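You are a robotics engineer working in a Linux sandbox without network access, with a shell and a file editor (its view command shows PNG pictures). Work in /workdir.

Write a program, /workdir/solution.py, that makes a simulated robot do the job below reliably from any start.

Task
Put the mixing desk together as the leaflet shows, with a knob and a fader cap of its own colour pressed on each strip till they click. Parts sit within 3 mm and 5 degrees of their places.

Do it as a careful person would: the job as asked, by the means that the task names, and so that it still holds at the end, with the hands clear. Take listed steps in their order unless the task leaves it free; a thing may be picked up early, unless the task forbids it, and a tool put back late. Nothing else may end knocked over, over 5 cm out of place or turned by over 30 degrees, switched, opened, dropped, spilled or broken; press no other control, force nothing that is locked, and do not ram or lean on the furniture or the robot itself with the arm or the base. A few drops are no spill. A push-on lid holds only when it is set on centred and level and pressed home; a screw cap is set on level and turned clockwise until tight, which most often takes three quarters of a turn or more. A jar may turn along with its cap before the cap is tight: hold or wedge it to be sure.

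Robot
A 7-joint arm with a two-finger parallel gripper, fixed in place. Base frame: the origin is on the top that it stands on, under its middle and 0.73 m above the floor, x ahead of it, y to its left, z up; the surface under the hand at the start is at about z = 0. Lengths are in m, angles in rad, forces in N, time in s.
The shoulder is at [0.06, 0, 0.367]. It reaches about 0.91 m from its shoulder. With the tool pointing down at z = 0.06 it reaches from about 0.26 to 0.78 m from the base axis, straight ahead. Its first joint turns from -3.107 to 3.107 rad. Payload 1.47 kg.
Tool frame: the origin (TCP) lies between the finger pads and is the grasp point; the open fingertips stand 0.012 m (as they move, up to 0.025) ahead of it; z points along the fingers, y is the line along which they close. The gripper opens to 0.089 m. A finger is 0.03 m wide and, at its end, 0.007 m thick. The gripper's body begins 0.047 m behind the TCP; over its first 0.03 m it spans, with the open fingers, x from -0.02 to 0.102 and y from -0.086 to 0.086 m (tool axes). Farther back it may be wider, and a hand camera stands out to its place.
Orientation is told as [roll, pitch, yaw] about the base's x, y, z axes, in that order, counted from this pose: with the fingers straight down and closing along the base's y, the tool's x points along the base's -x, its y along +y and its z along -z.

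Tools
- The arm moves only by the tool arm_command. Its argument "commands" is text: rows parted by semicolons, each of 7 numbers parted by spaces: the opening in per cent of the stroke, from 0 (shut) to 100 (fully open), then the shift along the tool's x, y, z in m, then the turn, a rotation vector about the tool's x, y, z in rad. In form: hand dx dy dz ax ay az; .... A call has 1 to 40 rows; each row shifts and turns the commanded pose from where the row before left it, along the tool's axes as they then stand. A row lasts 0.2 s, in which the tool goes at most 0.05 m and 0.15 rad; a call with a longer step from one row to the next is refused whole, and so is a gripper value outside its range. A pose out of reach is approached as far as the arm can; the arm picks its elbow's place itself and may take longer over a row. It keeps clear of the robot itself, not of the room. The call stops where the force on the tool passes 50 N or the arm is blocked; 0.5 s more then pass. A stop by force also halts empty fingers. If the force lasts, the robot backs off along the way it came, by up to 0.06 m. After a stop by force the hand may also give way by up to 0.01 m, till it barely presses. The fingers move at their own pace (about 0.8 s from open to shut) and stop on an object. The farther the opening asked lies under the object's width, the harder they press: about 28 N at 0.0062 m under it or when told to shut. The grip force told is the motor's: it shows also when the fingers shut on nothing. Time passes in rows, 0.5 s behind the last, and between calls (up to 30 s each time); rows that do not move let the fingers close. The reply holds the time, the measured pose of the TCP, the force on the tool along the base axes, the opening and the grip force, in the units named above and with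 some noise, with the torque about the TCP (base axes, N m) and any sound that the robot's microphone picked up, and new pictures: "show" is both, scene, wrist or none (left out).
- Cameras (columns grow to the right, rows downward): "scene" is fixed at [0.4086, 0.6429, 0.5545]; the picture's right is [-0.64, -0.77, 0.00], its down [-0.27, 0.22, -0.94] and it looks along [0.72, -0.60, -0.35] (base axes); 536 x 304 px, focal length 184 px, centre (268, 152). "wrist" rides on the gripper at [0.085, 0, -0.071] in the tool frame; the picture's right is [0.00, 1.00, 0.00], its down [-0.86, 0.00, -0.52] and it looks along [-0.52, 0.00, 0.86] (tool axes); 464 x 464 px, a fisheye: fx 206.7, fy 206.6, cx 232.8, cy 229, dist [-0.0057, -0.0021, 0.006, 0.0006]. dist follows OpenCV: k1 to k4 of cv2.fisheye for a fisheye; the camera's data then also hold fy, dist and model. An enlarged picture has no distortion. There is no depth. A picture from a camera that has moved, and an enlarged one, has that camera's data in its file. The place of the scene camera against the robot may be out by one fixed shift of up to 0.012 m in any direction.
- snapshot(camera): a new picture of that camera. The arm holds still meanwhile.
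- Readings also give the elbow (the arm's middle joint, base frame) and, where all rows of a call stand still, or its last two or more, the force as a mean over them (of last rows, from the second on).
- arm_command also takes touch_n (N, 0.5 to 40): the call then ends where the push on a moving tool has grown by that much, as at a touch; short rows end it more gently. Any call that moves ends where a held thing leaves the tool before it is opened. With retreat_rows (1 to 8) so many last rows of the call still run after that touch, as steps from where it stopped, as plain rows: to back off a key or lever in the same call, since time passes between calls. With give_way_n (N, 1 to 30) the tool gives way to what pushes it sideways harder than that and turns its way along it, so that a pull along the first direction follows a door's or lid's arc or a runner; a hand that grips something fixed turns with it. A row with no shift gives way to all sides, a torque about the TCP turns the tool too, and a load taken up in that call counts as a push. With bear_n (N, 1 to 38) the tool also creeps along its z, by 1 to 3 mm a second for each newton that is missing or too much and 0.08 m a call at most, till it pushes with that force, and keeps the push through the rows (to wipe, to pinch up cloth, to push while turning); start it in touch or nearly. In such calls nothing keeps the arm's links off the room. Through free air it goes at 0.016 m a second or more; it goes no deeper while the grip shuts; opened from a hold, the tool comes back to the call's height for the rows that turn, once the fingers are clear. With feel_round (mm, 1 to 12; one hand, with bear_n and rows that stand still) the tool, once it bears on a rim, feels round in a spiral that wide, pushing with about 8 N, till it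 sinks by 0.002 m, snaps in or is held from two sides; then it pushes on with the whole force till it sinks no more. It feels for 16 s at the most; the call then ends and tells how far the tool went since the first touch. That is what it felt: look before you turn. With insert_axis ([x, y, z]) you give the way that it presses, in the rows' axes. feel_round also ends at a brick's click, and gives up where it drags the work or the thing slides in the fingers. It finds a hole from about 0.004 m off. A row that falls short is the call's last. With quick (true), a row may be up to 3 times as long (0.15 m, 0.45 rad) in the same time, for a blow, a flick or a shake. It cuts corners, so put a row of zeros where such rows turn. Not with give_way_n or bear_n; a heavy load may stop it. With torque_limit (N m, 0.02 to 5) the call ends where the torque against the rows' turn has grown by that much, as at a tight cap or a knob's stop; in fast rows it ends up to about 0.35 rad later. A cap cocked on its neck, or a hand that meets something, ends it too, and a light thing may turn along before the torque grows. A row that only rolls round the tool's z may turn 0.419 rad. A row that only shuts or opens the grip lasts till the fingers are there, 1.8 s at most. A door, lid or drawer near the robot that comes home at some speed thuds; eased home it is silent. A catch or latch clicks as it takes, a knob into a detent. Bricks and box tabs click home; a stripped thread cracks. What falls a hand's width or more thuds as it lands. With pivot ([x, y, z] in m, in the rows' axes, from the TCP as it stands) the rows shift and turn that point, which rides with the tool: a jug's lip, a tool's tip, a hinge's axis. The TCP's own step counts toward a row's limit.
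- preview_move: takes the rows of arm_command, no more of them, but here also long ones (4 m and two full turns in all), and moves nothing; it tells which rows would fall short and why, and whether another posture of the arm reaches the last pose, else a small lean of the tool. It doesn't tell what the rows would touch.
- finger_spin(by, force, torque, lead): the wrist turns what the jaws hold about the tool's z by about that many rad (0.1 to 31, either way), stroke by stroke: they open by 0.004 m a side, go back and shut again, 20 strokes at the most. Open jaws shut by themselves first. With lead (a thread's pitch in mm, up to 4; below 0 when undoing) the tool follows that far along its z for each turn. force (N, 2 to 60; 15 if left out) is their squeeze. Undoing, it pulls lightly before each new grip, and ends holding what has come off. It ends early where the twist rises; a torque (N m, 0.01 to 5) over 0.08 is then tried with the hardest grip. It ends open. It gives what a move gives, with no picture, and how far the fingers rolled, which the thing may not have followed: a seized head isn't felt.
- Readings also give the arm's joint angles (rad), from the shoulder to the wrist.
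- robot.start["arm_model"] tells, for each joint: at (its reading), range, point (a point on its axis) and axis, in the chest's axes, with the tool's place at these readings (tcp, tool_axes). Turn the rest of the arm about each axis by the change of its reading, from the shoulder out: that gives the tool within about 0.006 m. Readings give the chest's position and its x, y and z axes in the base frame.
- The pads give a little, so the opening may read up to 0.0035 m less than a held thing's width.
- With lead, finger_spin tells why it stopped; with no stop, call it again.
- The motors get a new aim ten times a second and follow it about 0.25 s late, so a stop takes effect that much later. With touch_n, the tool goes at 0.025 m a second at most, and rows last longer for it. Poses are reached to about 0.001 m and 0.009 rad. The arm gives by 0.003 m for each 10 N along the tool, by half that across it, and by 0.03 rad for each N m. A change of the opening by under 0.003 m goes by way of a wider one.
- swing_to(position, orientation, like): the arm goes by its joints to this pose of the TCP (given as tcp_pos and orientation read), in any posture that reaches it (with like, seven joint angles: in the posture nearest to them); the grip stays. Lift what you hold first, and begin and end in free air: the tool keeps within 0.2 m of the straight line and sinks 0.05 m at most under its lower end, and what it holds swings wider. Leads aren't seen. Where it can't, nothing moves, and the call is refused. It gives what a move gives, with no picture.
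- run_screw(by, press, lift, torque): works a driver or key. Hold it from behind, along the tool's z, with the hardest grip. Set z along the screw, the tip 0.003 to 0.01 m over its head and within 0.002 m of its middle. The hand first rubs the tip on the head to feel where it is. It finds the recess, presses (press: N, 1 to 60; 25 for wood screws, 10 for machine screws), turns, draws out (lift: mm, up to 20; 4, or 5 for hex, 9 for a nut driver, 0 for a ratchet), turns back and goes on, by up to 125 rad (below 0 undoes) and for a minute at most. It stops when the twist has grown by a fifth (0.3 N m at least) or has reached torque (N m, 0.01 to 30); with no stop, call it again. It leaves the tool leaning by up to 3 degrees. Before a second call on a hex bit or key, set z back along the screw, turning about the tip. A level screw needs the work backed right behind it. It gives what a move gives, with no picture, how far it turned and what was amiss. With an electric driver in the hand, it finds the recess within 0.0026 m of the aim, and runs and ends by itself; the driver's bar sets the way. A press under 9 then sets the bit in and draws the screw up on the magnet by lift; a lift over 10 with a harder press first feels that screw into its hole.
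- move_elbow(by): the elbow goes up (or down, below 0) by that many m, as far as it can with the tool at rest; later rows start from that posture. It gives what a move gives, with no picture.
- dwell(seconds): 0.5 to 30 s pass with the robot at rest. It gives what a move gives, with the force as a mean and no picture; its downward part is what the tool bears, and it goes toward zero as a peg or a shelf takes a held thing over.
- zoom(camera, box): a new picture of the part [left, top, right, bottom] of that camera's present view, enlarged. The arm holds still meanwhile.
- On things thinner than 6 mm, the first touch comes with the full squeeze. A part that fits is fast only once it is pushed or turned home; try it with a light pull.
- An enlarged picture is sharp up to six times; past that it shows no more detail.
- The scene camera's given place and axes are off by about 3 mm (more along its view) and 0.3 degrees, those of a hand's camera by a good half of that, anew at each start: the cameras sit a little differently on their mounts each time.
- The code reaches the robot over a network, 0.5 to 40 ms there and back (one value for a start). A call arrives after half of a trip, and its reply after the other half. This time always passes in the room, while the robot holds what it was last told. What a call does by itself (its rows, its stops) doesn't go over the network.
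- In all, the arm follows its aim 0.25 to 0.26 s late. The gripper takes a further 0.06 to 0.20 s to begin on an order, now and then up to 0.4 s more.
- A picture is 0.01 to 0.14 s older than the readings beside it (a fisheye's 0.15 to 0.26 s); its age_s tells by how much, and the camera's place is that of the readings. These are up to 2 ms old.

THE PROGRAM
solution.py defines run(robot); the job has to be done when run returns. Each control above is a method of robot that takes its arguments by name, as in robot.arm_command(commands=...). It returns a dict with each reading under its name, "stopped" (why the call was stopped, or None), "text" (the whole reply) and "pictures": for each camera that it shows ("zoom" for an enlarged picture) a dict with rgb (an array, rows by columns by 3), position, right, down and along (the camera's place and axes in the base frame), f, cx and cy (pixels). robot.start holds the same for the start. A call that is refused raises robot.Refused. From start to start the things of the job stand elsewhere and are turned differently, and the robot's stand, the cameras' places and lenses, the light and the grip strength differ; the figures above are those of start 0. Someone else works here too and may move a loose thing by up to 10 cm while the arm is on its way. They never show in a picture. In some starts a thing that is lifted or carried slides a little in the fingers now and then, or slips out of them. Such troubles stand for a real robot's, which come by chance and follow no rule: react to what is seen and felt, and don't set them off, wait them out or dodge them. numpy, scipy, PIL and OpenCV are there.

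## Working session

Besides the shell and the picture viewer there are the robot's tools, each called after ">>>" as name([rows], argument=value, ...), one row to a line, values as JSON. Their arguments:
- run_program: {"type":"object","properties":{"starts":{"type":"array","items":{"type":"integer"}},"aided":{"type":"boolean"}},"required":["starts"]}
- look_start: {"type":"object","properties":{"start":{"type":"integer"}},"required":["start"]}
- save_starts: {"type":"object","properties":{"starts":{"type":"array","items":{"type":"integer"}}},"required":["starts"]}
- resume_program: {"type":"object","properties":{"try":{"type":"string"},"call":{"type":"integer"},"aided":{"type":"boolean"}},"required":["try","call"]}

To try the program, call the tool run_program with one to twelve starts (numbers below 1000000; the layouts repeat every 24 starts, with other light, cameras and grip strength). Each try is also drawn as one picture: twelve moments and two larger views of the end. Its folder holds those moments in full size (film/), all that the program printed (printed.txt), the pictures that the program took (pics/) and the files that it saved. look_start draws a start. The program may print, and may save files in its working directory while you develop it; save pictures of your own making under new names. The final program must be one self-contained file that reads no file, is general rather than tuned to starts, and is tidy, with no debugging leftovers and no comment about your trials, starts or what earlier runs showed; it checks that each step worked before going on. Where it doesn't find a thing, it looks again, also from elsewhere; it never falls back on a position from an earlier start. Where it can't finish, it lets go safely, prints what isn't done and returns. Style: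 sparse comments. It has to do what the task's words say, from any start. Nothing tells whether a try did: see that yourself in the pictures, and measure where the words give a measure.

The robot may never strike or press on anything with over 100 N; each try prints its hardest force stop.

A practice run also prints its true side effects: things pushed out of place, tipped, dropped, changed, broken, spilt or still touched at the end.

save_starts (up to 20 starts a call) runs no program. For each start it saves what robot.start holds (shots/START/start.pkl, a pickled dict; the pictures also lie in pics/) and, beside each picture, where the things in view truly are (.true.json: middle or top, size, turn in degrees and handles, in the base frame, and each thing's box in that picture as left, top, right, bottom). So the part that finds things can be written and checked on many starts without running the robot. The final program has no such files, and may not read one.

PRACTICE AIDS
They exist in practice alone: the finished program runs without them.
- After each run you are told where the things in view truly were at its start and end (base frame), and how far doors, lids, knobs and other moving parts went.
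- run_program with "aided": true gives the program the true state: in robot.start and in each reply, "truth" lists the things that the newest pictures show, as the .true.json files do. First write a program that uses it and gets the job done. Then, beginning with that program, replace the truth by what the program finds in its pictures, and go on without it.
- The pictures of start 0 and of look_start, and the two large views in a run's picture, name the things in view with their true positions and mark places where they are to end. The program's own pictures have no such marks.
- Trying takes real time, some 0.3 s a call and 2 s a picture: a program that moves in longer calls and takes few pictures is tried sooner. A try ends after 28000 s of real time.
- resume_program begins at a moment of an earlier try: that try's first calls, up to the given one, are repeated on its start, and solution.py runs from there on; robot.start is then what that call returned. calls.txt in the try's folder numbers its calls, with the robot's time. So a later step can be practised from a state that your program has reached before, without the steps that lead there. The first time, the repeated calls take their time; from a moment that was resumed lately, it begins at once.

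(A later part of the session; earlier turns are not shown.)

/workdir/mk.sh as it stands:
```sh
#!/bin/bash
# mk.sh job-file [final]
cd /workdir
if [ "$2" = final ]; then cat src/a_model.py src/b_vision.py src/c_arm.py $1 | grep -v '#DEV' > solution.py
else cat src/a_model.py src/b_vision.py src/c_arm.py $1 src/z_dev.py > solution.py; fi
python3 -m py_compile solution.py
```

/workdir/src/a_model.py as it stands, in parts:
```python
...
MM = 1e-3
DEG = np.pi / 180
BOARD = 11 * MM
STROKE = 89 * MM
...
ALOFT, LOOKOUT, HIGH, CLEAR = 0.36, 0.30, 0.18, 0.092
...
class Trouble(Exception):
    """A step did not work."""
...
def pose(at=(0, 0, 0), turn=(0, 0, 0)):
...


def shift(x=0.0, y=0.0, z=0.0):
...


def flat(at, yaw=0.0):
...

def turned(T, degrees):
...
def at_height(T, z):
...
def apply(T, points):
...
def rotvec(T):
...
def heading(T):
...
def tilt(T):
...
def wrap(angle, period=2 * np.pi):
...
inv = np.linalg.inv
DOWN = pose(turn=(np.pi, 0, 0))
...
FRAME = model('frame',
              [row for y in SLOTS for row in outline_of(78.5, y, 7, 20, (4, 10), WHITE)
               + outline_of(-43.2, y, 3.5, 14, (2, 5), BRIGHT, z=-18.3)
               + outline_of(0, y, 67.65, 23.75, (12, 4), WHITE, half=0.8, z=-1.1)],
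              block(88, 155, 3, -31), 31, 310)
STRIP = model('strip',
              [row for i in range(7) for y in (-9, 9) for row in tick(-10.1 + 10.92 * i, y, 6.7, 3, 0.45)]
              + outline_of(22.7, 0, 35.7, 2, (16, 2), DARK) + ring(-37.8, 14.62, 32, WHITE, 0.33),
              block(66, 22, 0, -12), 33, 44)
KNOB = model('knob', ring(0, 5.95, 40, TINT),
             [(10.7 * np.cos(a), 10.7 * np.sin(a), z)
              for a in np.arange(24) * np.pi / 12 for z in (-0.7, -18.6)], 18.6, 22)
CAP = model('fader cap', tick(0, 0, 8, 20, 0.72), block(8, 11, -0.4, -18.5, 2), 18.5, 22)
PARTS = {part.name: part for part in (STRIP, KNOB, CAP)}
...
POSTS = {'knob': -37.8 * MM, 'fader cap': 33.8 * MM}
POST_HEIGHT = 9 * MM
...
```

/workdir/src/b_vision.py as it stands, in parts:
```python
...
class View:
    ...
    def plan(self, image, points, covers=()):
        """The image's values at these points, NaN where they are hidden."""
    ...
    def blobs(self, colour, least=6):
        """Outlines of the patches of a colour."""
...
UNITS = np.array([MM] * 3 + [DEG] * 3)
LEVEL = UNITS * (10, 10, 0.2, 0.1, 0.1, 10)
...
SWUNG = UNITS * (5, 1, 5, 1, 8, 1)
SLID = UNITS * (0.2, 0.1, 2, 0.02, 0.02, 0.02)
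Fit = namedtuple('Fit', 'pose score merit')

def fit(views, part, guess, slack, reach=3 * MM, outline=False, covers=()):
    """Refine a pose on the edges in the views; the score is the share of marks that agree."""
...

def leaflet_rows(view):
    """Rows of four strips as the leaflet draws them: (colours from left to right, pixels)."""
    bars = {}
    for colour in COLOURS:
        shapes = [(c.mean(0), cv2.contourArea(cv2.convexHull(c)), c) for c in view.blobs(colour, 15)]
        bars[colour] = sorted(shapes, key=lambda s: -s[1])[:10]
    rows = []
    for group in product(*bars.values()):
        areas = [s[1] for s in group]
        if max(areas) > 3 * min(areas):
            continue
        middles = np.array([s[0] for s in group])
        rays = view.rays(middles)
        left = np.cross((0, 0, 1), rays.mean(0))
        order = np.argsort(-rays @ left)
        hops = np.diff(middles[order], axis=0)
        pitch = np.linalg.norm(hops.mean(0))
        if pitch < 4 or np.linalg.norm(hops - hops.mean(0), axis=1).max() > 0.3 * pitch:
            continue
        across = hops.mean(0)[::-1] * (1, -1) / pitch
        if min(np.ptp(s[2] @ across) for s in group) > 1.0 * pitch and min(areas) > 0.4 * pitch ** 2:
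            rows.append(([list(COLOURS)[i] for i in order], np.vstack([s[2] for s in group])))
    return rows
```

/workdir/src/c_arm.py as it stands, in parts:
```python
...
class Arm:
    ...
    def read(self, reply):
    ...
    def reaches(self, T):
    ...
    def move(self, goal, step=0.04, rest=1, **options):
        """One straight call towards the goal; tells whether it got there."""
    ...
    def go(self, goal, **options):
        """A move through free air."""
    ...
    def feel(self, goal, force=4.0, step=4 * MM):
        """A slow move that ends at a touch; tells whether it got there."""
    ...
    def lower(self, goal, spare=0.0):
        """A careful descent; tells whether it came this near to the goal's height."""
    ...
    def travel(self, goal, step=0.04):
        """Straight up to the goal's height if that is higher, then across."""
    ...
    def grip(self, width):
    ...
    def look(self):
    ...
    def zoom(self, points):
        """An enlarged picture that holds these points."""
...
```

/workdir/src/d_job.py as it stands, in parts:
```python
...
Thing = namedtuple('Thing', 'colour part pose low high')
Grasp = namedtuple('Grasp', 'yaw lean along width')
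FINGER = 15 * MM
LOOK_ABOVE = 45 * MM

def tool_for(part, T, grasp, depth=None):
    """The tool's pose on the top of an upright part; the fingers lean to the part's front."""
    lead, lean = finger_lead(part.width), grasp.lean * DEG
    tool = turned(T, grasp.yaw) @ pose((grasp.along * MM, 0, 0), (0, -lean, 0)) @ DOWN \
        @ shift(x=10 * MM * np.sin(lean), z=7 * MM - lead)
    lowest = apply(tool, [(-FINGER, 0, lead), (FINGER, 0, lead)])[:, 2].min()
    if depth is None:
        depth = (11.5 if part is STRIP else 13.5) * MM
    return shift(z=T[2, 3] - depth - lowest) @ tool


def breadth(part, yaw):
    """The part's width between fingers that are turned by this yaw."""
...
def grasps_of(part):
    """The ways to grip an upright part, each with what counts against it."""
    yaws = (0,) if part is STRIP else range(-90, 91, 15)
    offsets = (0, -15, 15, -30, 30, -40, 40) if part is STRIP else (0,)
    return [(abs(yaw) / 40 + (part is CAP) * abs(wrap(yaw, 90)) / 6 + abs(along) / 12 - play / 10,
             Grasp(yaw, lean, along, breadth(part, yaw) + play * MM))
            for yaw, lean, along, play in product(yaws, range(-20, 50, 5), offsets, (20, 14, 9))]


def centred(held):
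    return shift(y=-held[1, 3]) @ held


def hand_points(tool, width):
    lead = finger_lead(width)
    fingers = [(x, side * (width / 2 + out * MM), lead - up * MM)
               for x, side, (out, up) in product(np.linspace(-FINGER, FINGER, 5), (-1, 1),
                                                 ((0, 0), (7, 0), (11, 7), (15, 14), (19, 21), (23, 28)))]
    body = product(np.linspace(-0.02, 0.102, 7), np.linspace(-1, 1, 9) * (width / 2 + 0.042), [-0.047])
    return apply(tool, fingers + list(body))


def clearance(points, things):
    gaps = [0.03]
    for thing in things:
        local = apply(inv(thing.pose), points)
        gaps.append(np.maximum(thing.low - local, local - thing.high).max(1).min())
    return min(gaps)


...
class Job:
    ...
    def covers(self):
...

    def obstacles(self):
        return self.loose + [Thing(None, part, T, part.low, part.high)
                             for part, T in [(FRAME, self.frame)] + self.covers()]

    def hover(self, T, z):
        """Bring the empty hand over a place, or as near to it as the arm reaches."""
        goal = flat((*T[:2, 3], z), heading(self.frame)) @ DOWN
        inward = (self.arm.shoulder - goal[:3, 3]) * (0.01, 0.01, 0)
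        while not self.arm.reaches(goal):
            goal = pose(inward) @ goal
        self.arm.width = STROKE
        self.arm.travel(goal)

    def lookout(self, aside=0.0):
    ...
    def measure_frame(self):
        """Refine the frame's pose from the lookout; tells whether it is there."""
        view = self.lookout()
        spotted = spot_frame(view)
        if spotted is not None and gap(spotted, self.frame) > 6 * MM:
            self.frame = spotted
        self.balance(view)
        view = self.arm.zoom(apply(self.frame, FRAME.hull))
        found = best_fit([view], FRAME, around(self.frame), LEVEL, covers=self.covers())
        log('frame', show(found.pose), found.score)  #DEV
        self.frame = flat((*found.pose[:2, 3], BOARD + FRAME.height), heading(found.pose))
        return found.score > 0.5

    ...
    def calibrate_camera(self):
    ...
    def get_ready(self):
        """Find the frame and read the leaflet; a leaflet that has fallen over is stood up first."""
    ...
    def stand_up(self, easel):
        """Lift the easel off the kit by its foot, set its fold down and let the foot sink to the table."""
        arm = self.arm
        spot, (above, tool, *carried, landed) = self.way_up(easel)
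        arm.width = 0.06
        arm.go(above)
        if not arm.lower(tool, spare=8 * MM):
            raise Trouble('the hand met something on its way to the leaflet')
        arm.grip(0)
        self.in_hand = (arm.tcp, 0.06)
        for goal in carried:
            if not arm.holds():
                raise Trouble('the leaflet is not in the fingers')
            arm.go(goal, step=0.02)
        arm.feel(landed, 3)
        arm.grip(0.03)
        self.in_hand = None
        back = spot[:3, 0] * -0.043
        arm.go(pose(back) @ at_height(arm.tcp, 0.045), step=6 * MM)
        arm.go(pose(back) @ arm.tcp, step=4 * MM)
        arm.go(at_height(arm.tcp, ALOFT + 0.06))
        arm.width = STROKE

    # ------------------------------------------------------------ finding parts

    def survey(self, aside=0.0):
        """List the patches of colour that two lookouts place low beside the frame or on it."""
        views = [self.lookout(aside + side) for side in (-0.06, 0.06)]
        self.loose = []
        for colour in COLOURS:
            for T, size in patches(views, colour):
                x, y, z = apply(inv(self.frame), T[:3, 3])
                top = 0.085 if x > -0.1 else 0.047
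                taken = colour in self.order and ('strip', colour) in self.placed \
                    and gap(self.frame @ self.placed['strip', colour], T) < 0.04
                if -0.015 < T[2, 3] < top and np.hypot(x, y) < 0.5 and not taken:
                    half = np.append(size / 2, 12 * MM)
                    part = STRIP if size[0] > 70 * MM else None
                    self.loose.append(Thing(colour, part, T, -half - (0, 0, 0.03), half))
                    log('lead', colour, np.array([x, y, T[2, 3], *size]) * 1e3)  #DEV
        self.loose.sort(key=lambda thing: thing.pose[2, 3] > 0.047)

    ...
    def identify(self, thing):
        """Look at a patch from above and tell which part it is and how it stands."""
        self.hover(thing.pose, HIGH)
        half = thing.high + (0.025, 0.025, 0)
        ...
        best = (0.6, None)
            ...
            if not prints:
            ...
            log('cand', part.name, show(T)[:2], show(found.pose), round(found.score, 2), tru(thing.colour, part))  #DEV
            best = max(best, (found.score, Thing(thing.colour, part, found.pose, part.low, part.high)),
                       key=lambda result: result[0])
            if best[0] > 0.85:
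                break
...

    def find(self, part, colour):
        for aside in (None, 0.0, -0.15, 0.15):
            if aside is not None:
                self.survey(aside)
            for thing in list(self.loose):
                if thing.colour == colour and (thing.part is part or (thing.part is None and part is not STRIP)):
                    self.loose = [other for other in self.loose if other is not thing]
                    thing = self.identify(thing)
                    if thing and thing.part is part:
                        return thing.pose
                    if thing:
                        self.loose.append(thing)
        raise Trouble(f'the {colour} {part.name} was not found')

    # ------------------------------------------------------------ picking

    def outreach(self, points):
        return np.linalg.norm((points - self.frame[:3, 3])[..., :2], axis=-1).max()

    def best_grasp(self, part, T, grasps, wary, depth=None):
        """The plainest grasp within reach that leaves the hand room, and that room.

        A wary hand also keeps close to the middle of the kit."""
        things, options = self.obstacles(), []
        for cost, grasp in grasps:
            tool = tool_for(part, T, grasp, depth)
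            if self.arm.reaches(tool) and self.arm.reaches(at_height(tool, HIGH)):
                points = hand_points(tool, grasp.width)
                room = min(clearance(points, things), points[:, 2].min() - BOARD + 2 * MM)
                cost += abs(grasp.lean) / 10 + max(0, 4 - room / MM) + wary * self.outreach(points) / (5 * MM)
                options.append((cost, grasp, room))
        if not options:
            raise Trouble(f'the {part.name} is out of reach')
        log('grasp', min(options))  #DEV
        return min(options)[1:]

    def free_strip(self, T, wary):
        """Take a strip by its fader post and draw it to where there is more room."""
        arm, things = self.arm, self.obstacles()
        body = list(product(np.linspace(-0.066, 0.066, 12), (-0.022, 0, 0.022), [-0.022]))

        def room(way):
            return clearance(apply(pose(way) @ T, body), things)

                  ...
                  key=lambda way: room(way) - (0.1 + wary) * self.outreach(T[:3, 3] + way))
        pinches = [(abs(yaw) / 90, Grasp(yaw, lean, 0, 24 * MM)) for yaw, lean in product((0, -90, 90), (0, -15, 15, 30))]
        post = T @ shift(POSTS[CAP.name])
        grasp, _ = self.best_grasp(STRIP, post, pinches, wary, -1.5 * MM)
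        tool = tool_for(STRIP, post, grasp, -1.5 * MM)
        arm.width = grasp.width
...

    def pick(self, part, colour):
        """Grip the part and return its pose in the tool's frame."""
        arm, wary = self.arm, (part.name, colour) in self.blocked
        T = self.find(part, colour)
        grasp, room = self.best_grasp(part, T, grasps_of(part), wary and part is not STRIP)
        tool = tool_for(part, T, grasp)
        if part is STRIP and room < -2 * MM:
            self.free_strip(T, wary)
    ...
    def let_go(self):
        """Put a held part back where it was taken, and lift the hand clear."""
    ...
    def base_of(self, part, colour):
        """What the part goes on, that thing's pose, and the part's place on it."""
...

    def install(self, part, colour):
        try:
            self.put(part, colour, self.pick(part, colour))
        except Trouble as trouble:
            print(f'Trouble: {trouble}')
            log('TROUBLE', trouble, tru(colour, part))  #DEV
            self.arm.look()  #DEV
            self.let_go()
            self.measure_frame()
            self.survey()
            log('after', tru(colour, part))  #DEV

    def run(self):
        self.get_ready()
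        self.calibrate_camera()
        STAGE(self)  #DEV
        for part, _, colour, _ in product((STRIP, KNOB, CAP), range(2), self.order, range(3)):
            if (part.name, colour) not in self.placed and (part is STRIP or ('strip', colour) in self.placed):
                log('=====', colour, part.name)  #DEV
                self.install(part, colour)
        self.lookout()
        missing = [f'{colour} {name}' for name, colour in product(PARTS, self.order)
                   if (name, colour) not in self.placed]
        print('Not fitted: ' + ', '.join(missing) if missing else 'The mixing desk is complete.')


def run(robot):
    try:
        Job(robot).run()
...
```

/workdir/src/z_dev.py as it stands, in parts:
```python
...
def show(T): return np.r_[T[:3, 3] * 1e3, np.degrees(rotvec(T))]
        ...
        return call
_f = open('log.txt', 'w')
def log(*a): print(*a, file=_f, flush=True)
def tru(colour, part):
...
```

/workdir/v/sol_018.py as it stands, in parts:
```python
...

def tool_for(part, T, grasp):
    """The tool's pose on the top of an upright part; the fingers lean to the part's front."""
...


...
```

View /workdir/v/a.png

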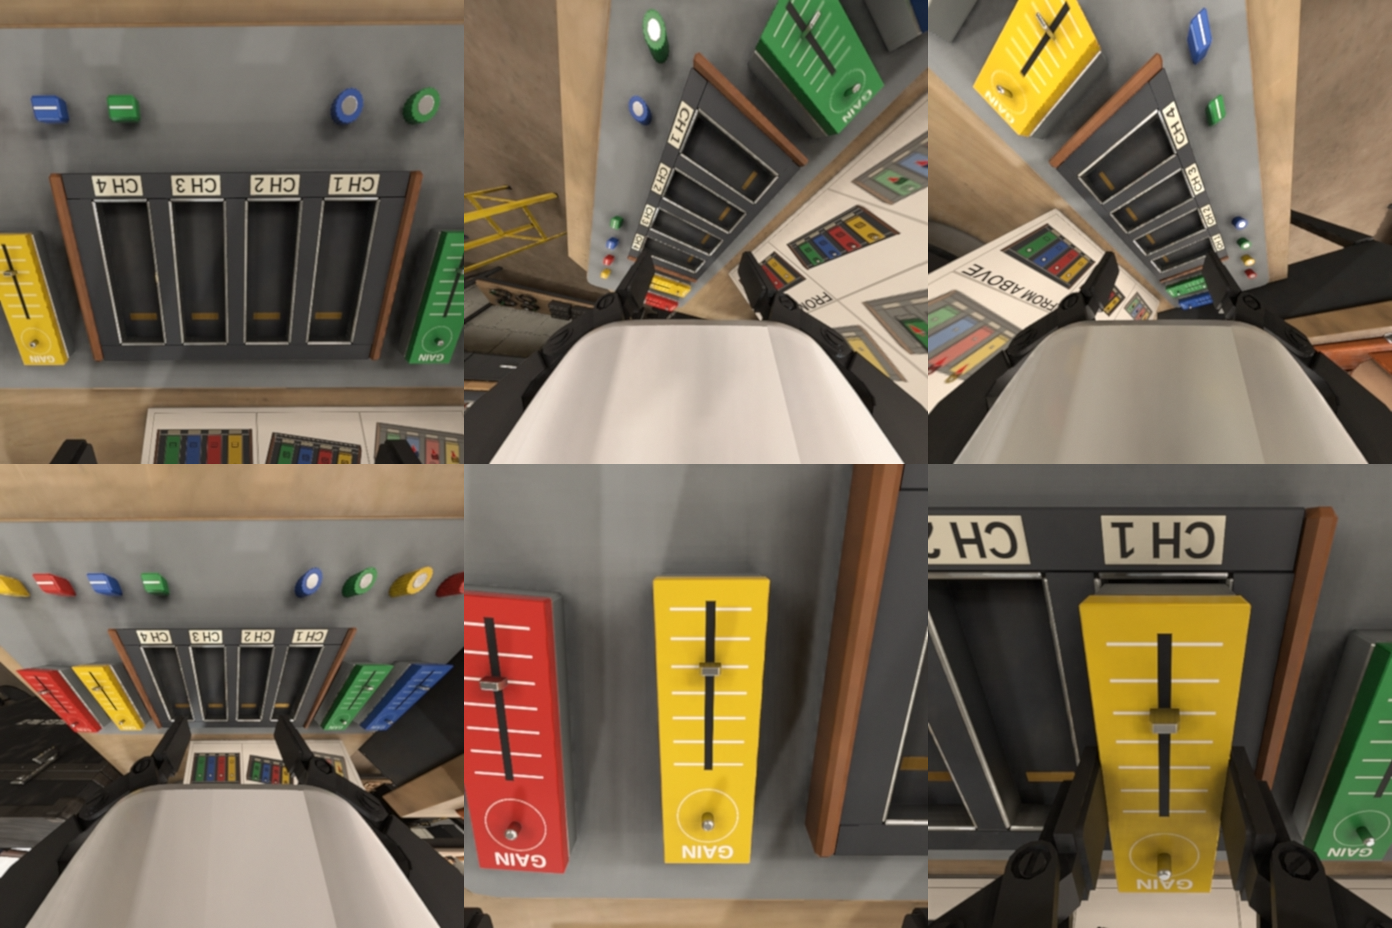

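```bash
cd /workdir && rm -rf src_bak_026 && cp -r src src_bak_026 && python3 - <<'EOF'
import re
def sub(path, old, new, n=1):
    s=open(path).read()
    assert s.count(old)==n, (path, old, s.count(old))
    open(path,'w').write(s.replace(old,new))
B='src/b_vision.py'; D='src/d_job.py'
sub(B,"SLID = UNITS * (0.2, 0.1, 2, 0.02, 0.02, 0.02)\n","SLID = UNITS * (0.2, 0.7, 2, 0.02, 0.02, 0.02)\nFALLEN = UNITS * (3, 3, 3, 8, 8, 8)\n")
sub(B,'''def leaflet_rows(view):''','''def thickness(views, colour, points):
    """The radius of the largest ball around each point that has this colour in all views."""
    radii = []
    for view in views:
        mask = np.zeros(view.light.shape, np.uint8)
        for blob in view.blobs(colour):
            cv2.fillPoly(mask, [blob.astype(np.int32)], 1)
        pixels = np.nan_to_num(view.plan(cv2.distanceTransform(mask, cv2.DIST_L2, 5), points))
        radii.append(pixels * np.linalg.norm(points - view.eye[:3, 3], axis=-1) / view.focal[0])
    return np.min(radii, 0)


def fallen_pose(views, middle):
    """The pose of a knob or cap that rests on the board with any face down."""
    rests = {KNOB.name: [(0, 0), (0, 90), (0, 180)], CAP.name: [(0, 0), (0, 90), (90, 0), (0, 180)]}
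    options = []
    for part in (KNOB, CAP):
        for roll, pitch in rests[part.name]:
            for yaw in range(0, 360 if 90 in (roll, pitch) else 180 if part is CAP else 1, 30):
                T = flat(middle, yaw * DEG) @ pose(turn=(roll * DEG, pitch * DEG, 0)) @ shift(z=part.height / 2)
                T = shift(z=BOARD - apply(T, part.hull)[:, 2].min()) @ T
                options.append((fit(views, part, T, FALLEN, outline=True), part))
    return max(options, key=lambda option: option[0].merit)


def leaflet_rows(view):''')

sub(D,"Grasp = namedtuple('Grasp', 'yaw lean along width')","Grasp = namedtuple('Grasp', 'yaw lean along width depth')")
sub(D,"def tool_for(part, T, grasp, depth=None):","def tool_for(part, T, grasp):")
sub(D,'''    if depth is None:
        depth = (11.5 if part is STRIP else 13.5) * MM
    return shift(z=T[2, 3] - depth - lowest) @ tool''','''    return shift(z=T[2, 3] - grasp.depth - lowest) @ tool''')
sub(D,'''    yaws = (0,) if part is STRIP else range(-90, 91, 15)
    offsets = (0, -15, 15, -30, 30, -40, 40) if part is STRIP else (0,)
''','''    yaws, depth = ((0,), 11.5) if part is STRIP else (range(-90, 91, 15), 13.5)
    offsets = (0, -15, 15, -30, 30, -40, 40) if part is STRIP else (0,)
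''')
sub(D,"Grasp(yaw, lean, along, breadth(part, yaw) + play * MM))","Grasp(yaw, lean, along, breadth(part, yaw) + play * MM, depth * MM))")
sub(D,'''def centred(held):''','''def rough_grasps(part, facing):
    """The same for a part whose pose is known only roughly; a deep, wide grip is the better."""
    yaws, offsets = ((0,), (0, -20, 20)) if part is STRIP else (range(-90, 91, 15), (0, -7, 7))
    return [(abs(wrap(yaw, 90)) / 30 + abs(along) / 8 - depth / 2 - play / 5,
             Grasp(yaw, lean, along, part.width + play * MM, depth * MM))
            for yaw, lean, along, play, depth in product(yaws, range(-15, 50, 15), offsets, (24, 14), (3, 6, 10, 15))
            if abs(facing / DEG + yaw) < 120]


def centred(held):''')
sub(D,'''    body = product(np.linspace(-0.02, 0.102, 7), np.linspace(-1, 1, 9) * (width / 2 + 0.042), [-0.047])
    return apply(tool, fingers + list(body))


def clearance(points, things):
    gaps = [0.03]
    for thing in things:
        local = apply(inv(thing.pose), points)
        gaps.append(np.maximum(thing.low - local, local - thing.high).max(1).min())
    return min(gaps)
''','''    between = product(np.linspace(-FINGER, FINGER, 5), np.linspace(-width / 2, width / 2, 7), [lead])
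    body = product(np.linspace(-0.02, 0.102, 7), np.linspace(-1, 1, 9) * (width / 2 + 0.042), [-0.047])
    return apply(tool, [*fingers, *between, *body])


def clearance(points, things):
    """How far each point is from the nearest thing, up to 3 cm."""
    gaps = np.full(len(points), 0.03)
    for thing in things:
        local = apply(inv(thing.pose), points)
        gaps = np.minimum(gaps, np.maximum(thing.low - local, local - thing.high).max(1))
    return gaps
''')
sub(D,'''    def obstacles(self):
        return self.loose + [Thing(None, part, T, part.low, part.high)
                             for part, T in [(FRAME, self.frame)] + self.covers()]

    def hover(self, T, z):
        """Bring the empty hand over a place, or as near to it as the arm reaches."""
        goal = flat((*T[:2, 3], z), heading(self.frame)) @ DOWN
''','''    def obstacles(self):
        things = [*self.loose, Thing(None, FRAME, self.frame, FRAME.low, FRAME.high)]
        post = np.array([4 * MM, 5 * MM, POST_HEIGHT])
        for (name, colour), T in self.placed.items():
            part, T = PARTS[name], self.frame @ T
            things.append(Thing(colour, part, T, part.low, part.high))
            things += [Thing(None, None, T @ shift(x), -post, post) for x in POSTS.values() if part is STRIP]
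        return things

    def hover(self, T, z, yaw=0):
        """Bring the empty hand over a place, or as near to it as the arm reaches."""
        goal = turned(flat((*T[:2, 3], z), heading(self.frame)), yaw) @ DOWN
''')
sub(D,"top = 0.085 if x > -0.1 else 0.047","top = 0.11 if x > -0.1 else 0.047")
sub(D,'''            best = max(best, (found.score, Thing(thing.colour, part, found.pose, part.low, part.high)),
                       key=lambda result: result[0])
''','''            if found.score > best[0] and fit([view], part, found.pose, LEVEL, reach=MM).score > 0.5:
                best = (found.score, Thing(thing.colour, part, found.pose, part.low, part.high))
''')
s=open(D).read()
a=s.index("    def find(self, part, colour):"); b=s.index("    # ------------------------------------------------------------ picking")
s=s[:a]+'''    def find(self, part, colour):
        """The pose of a part that stands on the board; one that has fallen is rescued first."""
        for aside in (None, 0.0, -0.15, 0.15):
            if aside is not None:
                self.survey(aside)
            strays = [] if part is STRIP else [self.base_of(part, colour)[1]]
            for thing in list(self.loose):
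                if thing.colour == colour and (thing.part is part or (thing.part is None and part is not STRIP)):
                    self.loose = [other for other in self.loose if other is not thing]
                    known = self.identify(thing)
                    if known and known.part is part:
                        return known.pose
                    if known:
                        self.loose.append(known)
                    else:
                        strays.insert(0, thing.pose)
            if aside is not None and any(self.rescue(part, colour, near) for near in strays):
                raise Trouble(f'the {colour} {part.name} had fallen')
        return None

    # ------------------------------------------------------------ fallen parts

    def circle(self, near, corners):
        """Three low views of a place from all round."""
        x, y, _ = apply(inv(self.frame), near[:3, 3])
        views = []
        for yaw in (-115, 0, 115):
            spot = shift(x + 0.075 * np.cos(yaw * DEG), np.clip(y + 0.075 * np.sin(yaw * DEG), -0.27, 0.27))
            self.hover(self.frame @ spot, max(near[2, 3] + 0.05, 0.105), yaw)
            views.append(self.arm.zoom(corners))
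        self.hover(near, HIGH)
        return views

    def locate(self, part, colour, near):
        """The top of a fallen part, with x the way to turn it up, and whether it needs turning."""
        reach = 0.08 if part is STRIP or near[2, 3] > 0.035 else 0.03
        axes = [np.arange(-half, half, 1.5 * MM) for half in (reach, min(reach, 0.045), 0.025)]
        points = apply(near @ shift(z=5 * MM), np.stack(np.meshgrid(*axes), -1).reshape(-1, 3))
        views = self.circle(near, points[::7])
        radii = thickness(views, colour, points)
        radii[clearance(points, [thing for thing in self.obstacles() if thing.colour == colour]) < 12 * MM] = 0
        core = points[radii >= 0.85 * radii.max()]
        log('lump', radii.max() * 1e3, core.mean(0) * 1e3, np.ptp(core, axis=0) * 1e3, tru(colour, part))  #DEV
        if not 0.28 < radii.max() / part.width < 0.7:
            return None, False
        along = np.linalg.svd(core[:, :2] - core[:, :2].mean(0), full_matrices=False)[2][0]
        if part is STRIP:
            return flat(core.mean(0) + (0, 0, 6 * MM), wrap(np.arctan2(along[1], along[0]), np.pi)), False
        T = flat(core.mean(0) + (0, 0, 9 * MM), heading(self.frame))
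        if T[2, 3] < BOARD + 0.03:
            found, kind = fallen_pose(views, core.mean(0))
            log('lying', kind.name, show(found.pose), found.pose[:3, 2], found.score, found.merit)  #DEV
            if found.score > 0.5 and tilt(found.pose) > 45 * DEG:
                hull, up = apply(found.pose, kind.hull), found.pose[:3, 2]
                yaw = np.arctan2(up[1], up[0]) if up[2] > -0.7 else wrap(heading(found.pose), np.pi)
                return flat((*hull.mean(0)[:2], hull[:, 2].max()), yaw), True
        return T, False

    def spare_place(self, part, grasp):
        """The tool's pose for setting a part down on a free piece of the board."""
        things, options = self.obstacles(), []
        for x, y in product(np.arange(-0.04, 0.1, 0.02), np.arange(-0.31, 0.32, 0.02)):
            T = at_height(self.frame @ shift(x, y), BOARD + part.height)
            tool = tool_for(part, T, grasp._replace(depth=part.height))
            points = np.vstack([hand_points(tool, grasp.width), apply(T, part.hull * (1, 1.5, 1))])
            if self.arm.reaches(at_height(tool, HIGH)):
                options.append((0.05 * np.hypot(*T[:2, 3]) - clearance(points, things).min(), tool))
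        return min(options, key=lambda option: option[0])[1]

    def rescue(self, part, colour, near):
        """Bring a fallen part to a free place, and turn it towards upright; tells whether one was there."""
        arm = self.arm
        T, lying = self.locate(part, colour, near)
        if T is None or np.any(abs(apply(inv(self.frame), T[:3, 3])[:2] - (0.07, 0)) > (0.22, 0.42)):
            return False
        _, at, offset = self.base_of(part, colour)
        if part is not STRIP and np.hypot(*(T - at @ offset)[:2, 3]) < 4 * MM:
            self.push_home(part, colour, at @ offset)
            return True
        grasp = release = self.best_grasp(part, T, rough_grasps(part, heading(T)), False)[0]
        flip = Grasp(0, -20, 5, 0.04, T[2, 3] - BOARD - 4 * MM)
        tool = tool_for(part, T, flip)
        if lying and abs(heading(T)) < 110 * DEG and arm.reaches(at_height(tool, HIGH)) \\
                and clearance(hand_points(tool, flip.width), self.obstacles()).min() > 3 * MM:
            grasp, release = flip, flip._replace(lean=50)
        tool, down = tool_for(part, T, grasp), self.spare_place(part, release)
        log('rescue', show(T), grasp, release.lean, show(down))  #DEV
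        arm.width = grasp.width
        arm.travel(at_height(tool, HIGH))
        if not (arm.lower(shift(z=20 * MM) @ tool) and arm.lower(shift(z=-2 * MM) @ tool, spare=12 * MM)):
            raise Trouble(f'the hand met something on its way to the fallen {colour} {part.name}')
        if arm.stopped:
            arm.move(shift(z=1.5 * MM) @ arm.tcp)
        arm.grip(0)
        self.in_hand = (arm.tcp, grasp.width)
        if not (abs(arm.opening - part.width) < 10 * MM and arm.feel(shift(z=0.03) @ arm.tcp, 6)):
            raise Trouble(f'the fallen {colour} {part.name} did not come away')
        arm.travel(at_height(down, HIGH), step=0.025)
        arm.go(shift(z=0.035) @ down)
        arm.feel(down, 3)
        arm.grip(arm.opening + 16 * MM)
        self.in_hand = None
        return True

'''+s[b:]
open(D,'w').write(s)
sub(D,"def best_grasp(self, part, T, grasps, wary, depth=None):","def best_grasp(self, part, T, grasps, wary):")
sub(D,"            tool = tool_for(part, T, grasp, depth)\n","            tool = tool_for(part, T, grasp)\n")
sub(D,"room = min(clearance(points, things), points","room = min(clearance(points, things).min(), points")
sub(D,"return clearance(apply(pose(way) @ T, body), things)","return clearance(apply(pose(way) @ T, body), things).min()")
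sub(D,"        pinches = [(abs(yaw) / 90, Grasp(yaw, lean, 0, 24 * MM)) for yaw, lean in product((0, -90, 90), (0, -15, 15, 30))]",
"        pinches = [(abs(yaw) / 90, Grasp(yaw, lean, 0, 24 * MM, -1.5 * MM))\n                   for yaw, lean in product((0, -90, 90), (0, -15, 15, 30))]")
sub(D,"pinches, wary, -1.5 * MM)","pinches, wary)")
sub(D,"tool_for(STRIP, post, grasp, -1.5 * MM)","tool_for(STRIP, post, grasp)")
sub(D,'''    def pick(self, part, colour):''','''    def pick(self, part, colour, T):''')
sub(D,'''        T = self.find(part, colour)
        grasp, room''','''        grasp, room''')
sub(D,'''        self.in_hand = None
        arm.go(shift(z=LOOK_ABOVE) @ goal)
        found = fit(''','''        self.in_hand = None
        self.check(part, colour, place)

    def push_home(self, part, colour, place):
        """Press on a part that has fallen onto its own post."""
        arm, tool = self.arm, tool_for(part, place, Grasp(0, 0, 0, 0, 3 * MM))
        arm.width, arm.sounds = 0, ''
        arm.travel(at_height(tool, HIGH))
        arm.go(shift(z=0.02) @ tool)
        arm.feel(shift(z=-5 * MM) @ tool, 13, step=2 * MM)
        arm.width = 0.04
        self.check(part, colour, place)

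    def check(self, part, colour, place):
        """Lift the open hand, and note the part as fitted if it is seen in its place."""
        arm = self.arm
        arm.go(shift(z=LOOK_ABOVE) @ arm.tcp)
        found = fit(''')
s=open(D).read()
a=s.index("    def install(self, part, colour):"); b=s.index("        self.lookout()\n        missing")
s=s[:a]+'''    def install(self, part, colour):
        for _ in range(6):
            try:
                T = self.find(part, colour)
                if T is None:
                    print(f'Trouble: the {colour} {part.name} was not found')
                    return
                self.put(part, colour, self.pick(part, colour, T))
            except Trouble as trouble:
                print(f'Trouble: {trouble}')
                log('TROUBLE', trouble, tru(colour, part))  #DEV
                self.arm.look()  #DEV
                self.let_go()
                self.measure_frame()
                self.survey()
                log('after', tru(colour, part))  #DEV
            if (part.name, colour) in self.placed:
                return

    def run(self):
        self.get_ready()
        self.calibrate_camera()
        STAGE(self)  #DEV
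        for part, _, colour in product((STRIP, KNOB, CAP), range(2), self.order):
            if (part.name, colour) not in self.placed and (part is STRIP or ('strip', colour) in self.placed):
                log('=====', colour, part.name)  #DEV
                self.install(part, colour)
'''+s[b:]
open(D,'w').write(s)
EOF
sed -i 's/> 700/> LIMIT/' src/z_dev.py && sed -i "s/^_f = open/LIMIT = globals().get('LIMIT', 900)\n_f = open/" src/z_dev.py
cat > src/x6.py <<'EOF'

# staged drops: every chosen part is let go once, at a random share of its carry
LIMIT = 2500
DROP = ('knob', 'fader cap')
def STAGE(job):
    rng = np.random.default_rng(int(abs(job.frame[0, 3]) * 1e7) % 100000)
    done, put = set(), job.put
    def dropping(part, colour, held):
        arm = job.arm
        if part.name in DROP and (part.name, colour) not in done:
            done.add((part.name, colour))
            _, at, offset = job.base_of(part, colour)
            goal = at_height(at @ offset, CLEAR + part.height) @ inv(held)
            arm.go(at_height(arm.tcp, goal[2, 3]), step=0.025, rest=0)
            way, turn = goal[:3, 3] - arm.tcp[:3, 3], rotvec(inv(arm.tcp) @ goal)
            count = int(max(np.linalg.norm(way) / 0.025, np.linalg.norm(turn) / 0.12)) + 1
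            axes = [(arm.tcp @ pose(turn=turn * i / count))[:3, :3] for i in range(count)]
            rows = [(*(way @ A / count), *(turn / count)) for A in axes] + [(0,) * 6] * 4
            k = int(rng.integers(0, count))
            hand = 100 * (arm.opening + 0.012) / STROKE
            text = '; '.join(' '.join(f'{v:.5f}' for v in (hand if i >= k else 0, *row)) for i, row in enumerate(rows))
            arm.width = arm.opening + 0.012
            arm.read(job.robot.arm_command(commands=text))
            arm.look()
            c, yaw, tl = tru(colour, part)
            print('DROP', colour, part.name, k, count, np.round((np.array(c) - job.frame[:3, 3] * (1, 1, 0)) * 1e3), yaw, tl)
            raise Trouble('staged drop')
        return put(part, colour, held)
    job.put = dropping
EOF
cat src/d_job.py src/x6.py > src/tmp.py; ./mk.sh src/tmp.py; sed "s/DROP = .*/DROP = ('strip',)/" src/x6.py > src/x7.py
```

```text
(no output)
```

>>> run_program(starts=[0,1], aided=true)

```text
start 0: the program ran to its end; ended at 808 s after 560 calls; force stops 0; side effects: mix fader yellow on the floor; picture: runs/027_start0/film.png
truly, at the start (base frame, m): blue channel strip middle [0.505, -0.46, 0.032], turned 90.0 degrees; green channel strip middle [0.505, -0.375, 0.032], turned 90.0 degrees; yellow channel strip middle [0.505, 0.045, 0.032], turned 90.0 degrees; red channel strip middle [0.505, 0.13, 0.032], turned 90.0 degrees; yellow gain knob middle [0.662, -0.375, 0.02], turned 90.0 degrees; red gain knob middle [0.662, -0.435, 0.02], turned 90.0 degrees; blue gain knob middle [0.662, -0.255, 0.02], turned 90.0 degrees; green gain knob middle [0.662, -0.315, 0.02], turned 90.0 degrees; yellow fader cap middle [0.662, 0.105, 0.02], turned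 90.0 degrees; red fader cap middle [0.662, 0.045, 0.02], turned 90.0 degrees; mixing desk leaflet middle [0.26, -0.278, 0.133], turned 87.0 degrees; small mixing desk frame middle [0.53, -0.165, 0.028], turned 90.0 degrees; mixer kit board middle [0.55, -0.165, 0.006], turned 90.0 degrees
truly, at the end (base frame, m): blue channel strip middle [0.53, -0.132, 0.044], turned 90.0 degrees; green channel strip middle [0.53, -0.067, 0.044], turned 90.0 degrees; yellow channel strip middle [0.53, -0.264, 0.044], turned 90.0 degrees; red channel strip middle [0.53, -0.198, 0.044], turned 90.0 degrees; yellow gain knob middle [0.492, -0.264, 0.065], turned 89.0 degrees; red gain knob middle [0.492, -0.198, 0.065], turned 88.0 degrees; blue gain knob middle [0.492, -0.132, 0.065], turned 114.0 degrees; green gain knob middle [0.492, -0.067, 0.065], turned 91.0 degrees; red fader cap middle [0.5, 0.086, 0.02], turned -89.0 degrees; blue fader cap middle [0.662, -0.015, 0.02], turned 90.0 degrees; green fader cap middle [0.662, -0.075, 0.02], turned 90.0 degrees; small mixing desk frame middle [0.53, -0.165, 0.028], turned 90.0 degrees; mixer kit board middle [0.55, -0.165, 0.006], turned 90.0 degrees; mixing desk leaflet middle [0.26, -0.278, 0.133], turned 87.0 degrees
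truly, parts that move: cable reeler crank turns from 0 (shut) to 360 (open) degrees: 0 at the start, 0 to 0 on the way, 0 at the end; cable reeler supply drum turns from 0 (shut) to 360 (open) degrees: 0 at the start, 0 to 0 on the way, 0 at the end
DROP yellow knob 4 9 [  40. -152.   54.] 90.0 0
Trouble: staged drop
Trouble: the yellow knob had fallen
DROP red knob 7 12 [  23. -117.   65.] 89.0 0
Trouble: staged drop
Trouble: the red knob had fallen
DROP blue knob 3 9 [147. -29.  20.] 114.0 0
Trouble: staged drop
DROP green knob 4 12 [ 67. -51.  65.] 90.0 0
Trouble: staged drop
Trouble: the green knob had fallen
DROP yellow fader cap 9 16 [ 353. -151. -722.] -2.0 90
Trouble: staged drop
Trouble: the yellow fader cap was not found
DROP red fader cap 10 11 [23. -0. 59.] -90.0 90
Trouble: staged drop
Trouble: the red fader cap had fallen
Trouble: the red fader cap had fallen
The mixing desk is not assembled: a move fell short (out of reach)

start 1: the program ran to its end; ended at 389 s after 263 calls; force stops 0; side effects: none; picture: runs/027_start1/film.png
truly, at the start (base frame, m): blue channel strip middle [0.505, -0.46, 0.032], turned 90.0 degrees; green channel strip middle [0.505, -0.375, 0.032], turned 90.0 degrees; yellow channel strip middle [0.505, 0.045, 0.032], turned 90.0 degrees; red channel strip middle [0.505, 0.13, 0.032], turned 90.0 degrees; yellow gain knob middle [0.662, -0.375, 0.02], turned 90.0 degrees; red gain knob middle [0.662, -0.435, 0.02], turned 90.0 degrees; blue gain knob middle [0.662, -0.255, 0.02], turned 90.0 degrees; green gain knob middle [0.662, -0.315, 0.02], turned 90.0 degrees; yellow fader cap middle [0.662, 0.105, 0.02], turned 90.0 degrees; red fader cap middle [0.662, 0.045, 0.02], turned 90.0 degrees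; blue fader cap middle [0.662, -0.015, 0.02], turned 90.0 degrees; green fader cap middle [0.662, -0.075, 0.02], turned 90.0 degrees; small mixing desk frame middle [0.53, -0.165, 0.028], turned 90.0 degrees; mixer kit board middle [0.55, -0.165, 0.006], turned 90.0 degrees
truly, at the end (base frame, m): blue channel strip middle [0.529, -0.132, 0.044], turned 90.0 degrees; green channel strip middle [0.529, -0.066, 0.044], turned 90.0 degrees; yellow channel strip middle [0.53, -0.264, 0.044], turned 90.0 degrees; red channel strip middle [0.53, -0.198, 0.044], turned 90.0 degrees; yellow gain knob middle [0.492, -0.264, 0.065], turned 90.0 degrees; red gain knob middle [0.498, 0.086, 0.02], turned -74.0 degrees; blue gain knob middle [0.662, -0.255, 0.02], turned 90.0 degrees; green gain knob middle [0.662, -0.315, 0.02], turned 90.0 degrees; yellow fader cap middle [0.662, 0.105, 0.02], turned 90.0 degrees; red fader cap middle [0.662, 0.045, 0.02], turned 90.0 degrees; blue fader cap middle [0.662, -0.015, 0.02], turned 90.0 degrees; green fader cap middle [0.662, -0.075, 0.02], turned 90.0 degrees; small mixing desk frame middle [0.53, -0.165, 0.028], turned 90.0 degrees; mixer kit board middle [0.55, -0.165, 0.006], turned 90.0 degrees; mixing desk leaflet middle [0.242, -0.263, 0.133], turned 90.0 degrees
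truly, parts that move: cable reeler crank turns from 0 (shut) to 360 (open) degrees: 0 at the start, 0 to 0 on the way, 0 at the end; cable reeler supply drum turns from 0 (shut) to 360 (open) degrees: 0 at the start, 0 to 0 on the way, 0 at the end
DROP yellow knob 1 9 [ 102. -187.   20.] 89.0 0
Trouble: staged drop
DROP red knob 3 12 [  66. -219.   22.] -140.0 90
Trouble: staged drop
Trouble: the red knob had fallen
Trouble: the red knob had fallen
The mixing desk is not assembled: a move fell short (out of reach)
```

```bash
cd /workdir; for r in 027_start0 027_start1; do grep -v '^   #\|^lead\|^cand\|^frame\|^aim\|^felt\|^close\|^gripped' runs/$r/log.txt | cut -c1-230 | sed -n '/yellow knob/,$p'; echo; done; tail -22 runs/027_start1/log.txt | cut -c1-220
```

```text
===== yellow knob
grasp (np.float64(-2.0), Grasp(yaw=0, lean=0, along=0, width=np.float64(0.0414), depth=0.0135), np.float64(0.005305215879505554))
TROUBLE staged drop ([0.569, -0.316, 0.054], 90.0, 0)
after ([0.569, -0.316, 0.054], 90.0, 0)
lump 8.62127044669774 [ 567.18 -317.59   48.29] [4.73 6.13 6.  ] ([0.569, -0.316, 0.054], 90.0, 0)
grasp (np.float64(-9.8), Grasp(yaw=-90, lean=0, along=0, width=0.046, depth=0.01), np.float64(0.0041361829006138105))
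rescue [ 567.18 -317.59   57.29    0.      0.      0.27] Grasp(yaw=-90, lean=0, along=0, width=0.046, depth=0.01) 0 [ 488.1   105.32   36.2   127.58 -126.97   -0.  ]
TROUBLE the yellow knob had fallen ([0.488, 0.107, 0.02], 89.0, 0)
after ([0.488, 0.107, 0.02], 89.0, 0)
grasp (np.float64(-2.0), Grasp(yaw=0, lean=0, along=0, width=np.float64(0.0414), depth=0.0135), np.float64(0.00846164892527355))
placed [ 492.33 -263.72   75.34    0.02   -0.      0.35] 1.0 [ 1.22  0.43 -0.23  0.   -0.03  0.  ]  snap   ([0.492, -0.264, 0.065], 89.0, 0)
===== red knob
grasp (np.float64(-1.0), Grasp(yaw=0, lean=10, along=0, width=np.float64(0.0414), depth=0.0135), np.float64(0.008440649263645296))
TROUBLE staged drop ([0.553, -0.281, 0.065], 89.0, 0)
after ([0.553, -0.281, 0.065], 89.0, 0)
lump 8.092103570437455 [ 552.19 -282.9    59.54] [4.72 6.18 6.  ] ([0.553, -0.281, 0.065], 89.0, 0)
grasp (np.float64(-8.350430238564517), Grasp(yaw=-90, lean=0, along=7, width=0.046, depth=0.01), np.float64(0.0034254302385645155))
rescue [ 552.19 -282.9    68.54    0.      0.      0.25] Grasp(yaw=-90, lean=0, along=7, width=0.046, depth=0.01) 0 [ 488.35   98.2    36.2   127.56 -127.     -0.  ]
TROUBLE the red knob had fallen ([0.49, 0.106, 0.02], 88.0, 0)
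after ([0.49, 0.106, 0.02], 88.0, 0)
grasp (np.float64(-2.0), Grasp(yaw=0, lean=0, along=0, width=np.float64(0.0414), depth=0.0135), np.float64(0.008460408431237963))
placed [ 491.83 -197.8    75.18    0.03   -0.      0.27] 1.0 [ 0.15 -0.5  -0.17 -0.   -0.02  0.  ]  snap   ([0.492, -0.198, 0.065], 88.0, 0)
===== blue knob
grasp (np.float64(-2.0), Grasp(yaw=0, lean=0, along=0, width=np.float64(0.0414), depth=0.0135), np.float64(0.008477577426993258))
TROUBLE staged drop ([0.676, -0.194, 0.02], 114.0, 0)
after ([0.676, -0.194, 0.02], 114.0, 0)
grasp (np.float64(-2.0), Grasp(yaw=0, lean=0, along=0, width=np.float64(0.0414), depth=0.0135), np.float64(0.008457419601686856))
placed [ 491.41 -132.05   75.01    0.06   -0.02    0.38] 1.0 [ 0.3  -0.09 -0.11 -0.   -0.01  0.  ]  snap   ([0.492, -0.133, 0.065], 114.0, 0)
===== green knob
grasp (np.float64(-2.0), Grasp(yaw=0, lean=0, along=0, width=np.float64(0.0414), depth=0.0135), np.float64(0.008493469147459144))
TROUBLE staged drop ([0.596, -0.215, 0.065], 90.0, 0)
after ([0.596, -0.215, 0.065], 90.0, 0)
lump 8.397782054435408 [ 594.87 -216.4    60.  ] [6.3 6.3 4.5] ([0.596, -0.215, 0.065], 90.0, 0)
grasp (np.float64(-9.707635336909833), Grasp(yaw=0, lean=0, along=0, width=0.046, depth=0.01), np.float64(0.003907635336909833))
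rescue [ 594.87 -216.4    69.      0.      0.      0.26] Grasp(yaw=0, lean=0, along=0, width=0.046, depth=0.01) 0 [488.21  85.49  36.2  180.     0.4    0.  ]
TROUBLE the green knob had fallen ([0.488, 0.085, 0.02], 91.0, 0)
after ([0.488, 0.085, 0.02], 91.0, 0)
grasp (np.float64(-2.0), Grasp(yaw=0, lean=0, along=0, width=np.float64(0.0414), depth=0.0135), np.float64(0.00846009511975966))
placed [491.9  -66.06  75.4    0.01   0.     0.38] 1.0 [ 0.06 -0.19 -0.08 -0.   -0.01  0.  ]  snap   ([0.492, -0.067, 0.065], 91.0, 0)
===== yellow fader cap
grasp (np.float64(-2.0), Grasp(yaw=0, lean=0, along=0, width=np.float64(0.041999999999999996), depth=0.0135), np.float64(0.0057403641287086665))
TROUBLE staged drop ([0.882, -0.316, -0.722], -2.0, 90)
after ([0.882, -0.316, -0.722], -2.0, 90)
lump 2.995261652521724 [ 543.27 -263.45   69.96] [52.5   0.24  0.04] ([0.882, -0.316, -0.722], -2.0, 90)
lump 2.938395717744735 [ 547.68 -264.06   69.95] [60.01  1.65  0.04] ([0.882, -0.316, -0.722], -2.0, 90)
lump 2.6132548918771947 [ 550.44 -264.43   69.95] [57.01  1.59  0.04] ([0.882, -0.316, -0.722], -2.0, 90)
===== red fader cap
grasp (np.float64(-2.0), Grasp(yaw=0, lean=0, along=0, width=np.float64(0.041999999999999996), depth=0.0135), np.float64(0.004638555387379006))
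TROUBLE staged drop ([0.552, -0.165, 0.059], -90.0, 90)
after ([0.552, -0.165, 0.059], -90.0, 90)
lump 10.343102976883653 [ 544.82 -179.34   67.27] [13.39 27.06 10.49] ([0.552, -0.165, 0.059], -90.0, 90)
grasp (np.float64(-11.425), Grasp(yaw=-90, lean=0, along=-7, width=0.046, depth=0.015), np.float64(0.004120154317661594))
rescue [ 544.82 -179.34   76.27    0.      0.      0.23] Grasp(yaw=-90, lean=0, along=-7, width=0.046, depth=0.015) 0 [ 488.59   92.39   36.2   127.53 -127.02   -0.  ]
TROUBLE the red fader cap had fallen ([0.488, 0.105, 0.019], -90.0, 90)
after ([0.488, 0.105, 0.019], -90.0, 90)
lump 10.196660842142581 [487.34 105.78  19.89] [4.43 4.68 6.  ] ([0.488, 0.105, 0.019], -90.0, 90)
lying fader cap [496.73 105.51  20.27   0.67  87.78   0.08] [ 1.   -0.01  0.04] 0.9361702127659575 170.0
grasp (np.float64(-12.3), Grasp(yaw=-90, lean=0, along=0, width=0.046, depth=0.015), np.float64(0.0060992883189216526))
rescue [487.29 105.57  28.25   0.     0.    -0.39] Grasp(yaw=0, lean=-20, along=5, width=0.04, depth=np.float64(0.013249288318921658)) 50 [ 484.75   85.48   38.69 -163.06   -0.28  -76.04]
TROUBLE the red fader cap had fallen ([0.5, 0.086, 0.02], -89.0, 0)

===== yellow knob
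grasp (np.float64(-2.0), Grasp(yaw=0, lean=0, along=0, width=np.float64(0.0414), depth=0.0135), np.float64(0.007084055059454201))
TROUBLE staged drop ([0.633, -0.352, 0.02], 89.0, 0)
after ([0.633, -0.352, 0.02], 89.0, 0)
grasp (np.float64(-1.625), Grasp(yaw=-15, lean=0, along=0, width=np.float64(0.0414), depth=0.0135), np.float64(0.005298128111200638))
placed [ 492.   -264.     75.     -0.02   -0.02    0.05] 1.0 [-0.02 -0.22 -0.24 -0.01 -0.04  0.  ]  snap   ([0.492, -0.264, 0.065], 90.0, 0)
===== red knob
grasp (np.float64(-1.0), Grasp(yaw=0, lean=10, along=0, width=np.float64(0.0414), depth=0.0135), np.float64(0.008456729692106443))
TROUBLE staged drop ([0.597, -0.384, 0.022], -140.0, 90)
after ([0.597, -0.384, 0.022], -140.0, 90)
lump 9.279133043228347 [ 595.19 -381.98   23.25] [4.24 4.35 7.5 ] ([0.597, -0.384, 0.022], -140.0, 90)
lying fader cap [ 596.7  -383.56   13.14  -58.27  168.93    6.  ] [-0.    0.07 -1.  ] 0.43023255813953487 25.0
grasp (np.float64(-12.3), Grasp(yaw=-90, lean=0, along=0, width=0.046, depth=0.015), np.float64(0.01010404933775086))
rescue [ 595.19 -381.98   32.25    0.      0.      0.04] Grasp(yaw=-90, lean=0, along=0, width=0.046, depth=0.015) 0 [ 490.72  105.68   36.2   127.32 -127.24   -0.  ]
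TROUBLE the red knob had fallen ([0.489, 0.1, 0.022], -138.0, 90)
after ([0.489, 0.1, 0.022], -138.0, 90)
lump 9.526453613843568 [487.61 102.73  23.72] [4.26 4.24 7.5 ] ([0.489, 0.1, 0.022], -138.0, 90)
lying knob [496.    93.71  23.42  36.66  83.04 -37.78] [ 0.67 -0.74  0.02] 0.6115107913669064 116.0
grasp (np.float64(-12.3), Grasp(yaw=0, lean=0, along=0, width=0.046, depth=0.015), np.float64(0.011944950494215198))
rescue [489.52 100.86  34.09   0.     0.   -47.79] Grasp(yaw=0, lean=-20, along=5, width=0.04, depth=np.float64(0.019094950494215203)) 50 [ 486.25   85.4    38.69 -163.11   -0.1   -76.06]
TROUBLE the red knob had fallen ([0.498, 0.086, 0.02], -74.0, 0)

rescue [489.52 100.86  34.09   0.     0.   -47.79] Grasp(yaw=0, lean=-20, along=5, width=0.04, depth=np.float64(0.019094950494215203)) 50 [ 486.25   85.4    38.69 -163.11   -0.1   -76.06]
   #245 arm_command [494.3  95.2 179.8] [  0.   -19.88 132.18] F [0.9, -0.5, -0.1] T [0.01, 0.02, -0.02] op 0.0402   
   #246 arm_command [495.6  94.5  64.6] [  0.   -19.88 132.3 ] F [-0.5, 0.2, -0.6] T [0.03, 0.01, -0.01] op 0.0402 {'touch_n': 5.0}  
   #247 arm_command [494.1  94.7  41.7] [  0.   -19.88 132.3 ] F [-0.6, 0.4, -0.6] T [-0.02, 0.0, 0.01] op 0.0402 {'touch_n': 5.0}  
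   #248 arm_command [494.2  94.7  41.6] [  0.4  -20.28 132.07] F [-0.3, -0.2, 0.5] T [0.05, 0.03, 0.02] op 0.0212   
   #249 arm_command [494.   94.9  72.3] [  0.4  -20.23 132.07] F [-0.3, 0.0, 0.6] T [0.04, -0.03, 0.0] op 0.0212 {'touch_n': 6}  
   #250 arm_command [493.   94.7 178.7] [  0.23 -20.11 132.07] F [0.0, -0.6, -0.3] T [0.01, -0.01, 0.02] op 0.0212   
   #251 arm_command [487.5  84.8 181.1] [ -0.23  49.9  179.79] F [-0.6, 0.2, 0.2] T [0.0, 0.03, 0.02] op 0.0212   
   #252 arm_command [485.7  84.9  72.5] [ -0.11  50.19 179.91] F [0.7, 0.3, -0.5] T [-0.03, -0.03, 0.0] op 0.0212   
   #253 arm_command [487.7  86.4  40.2] [ -0.11  50.19 179.91] F [-0.3, 0.0, 0.1] T [0.01, -0.03, 0.0] op 0.0212 {'touch_n': 3}  
   #254 arm_command [487.2  86.3  40.1] [ -0.11  50.19 179.91] F [0.9, -0.1, -0.1] T [-0.05, -0.01, -0.05] op 0.0378   
TROUBLE the red knob had fallen ([0.498, 0.086, 0.02], -74.0, 0)
   #255 snapshot {'camera': 'wrist'}
   #256 arm_command [488.   87.2 182.1] [ -0.11  50.19 179.91] F [0.2, 0.5, 0.6] T [0.03, 0.0, 0.02] op 0.0378   
   #257 arm_command [488.   87.1 296.2] [  -0.11   50.08 -179.79] F [-0.4, -0.1, -0.1] T [0.0, -0.02, -0.01] op 0.0883   
   #258 arm_command [ 548.2 -166.2  301.2] [  -0.11   -0.11 -179.91] F [-0.5, 0.7, 0.5] T [-0.02, 0.0, 0.02] op 0.0883   
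   #259 snapshot {'camera': 'wrist'}
   #260 zoom {'camera': 'wrist', 'box': [133, 78, 331, 276]}
frame [ 530.8  -164.52   41.98    0.     -0.01    0.06] 1.0
   #261 arm_command [ 549.6 -194.1  301.2] [   0.23    0.4  -179.79] F [0.2, 0.8, 0.2] T [-0.02, 0.0, 0.0] op 0.0883   
   #262 arm_command [ 549.5 -196.9  300.4] [   0.23    0.4  -179.79] F [0.0, -0.4, 1.0] T [0.0, 0.02, 0.0] op 0.0883   
   #263 arm_command [ 548.  -199.5  300.4] [   0.23    0.4  -179.79] F [0.1, 0.1, -0.8] T [0.03, 0.02, -0.01] op 0.0883   
```

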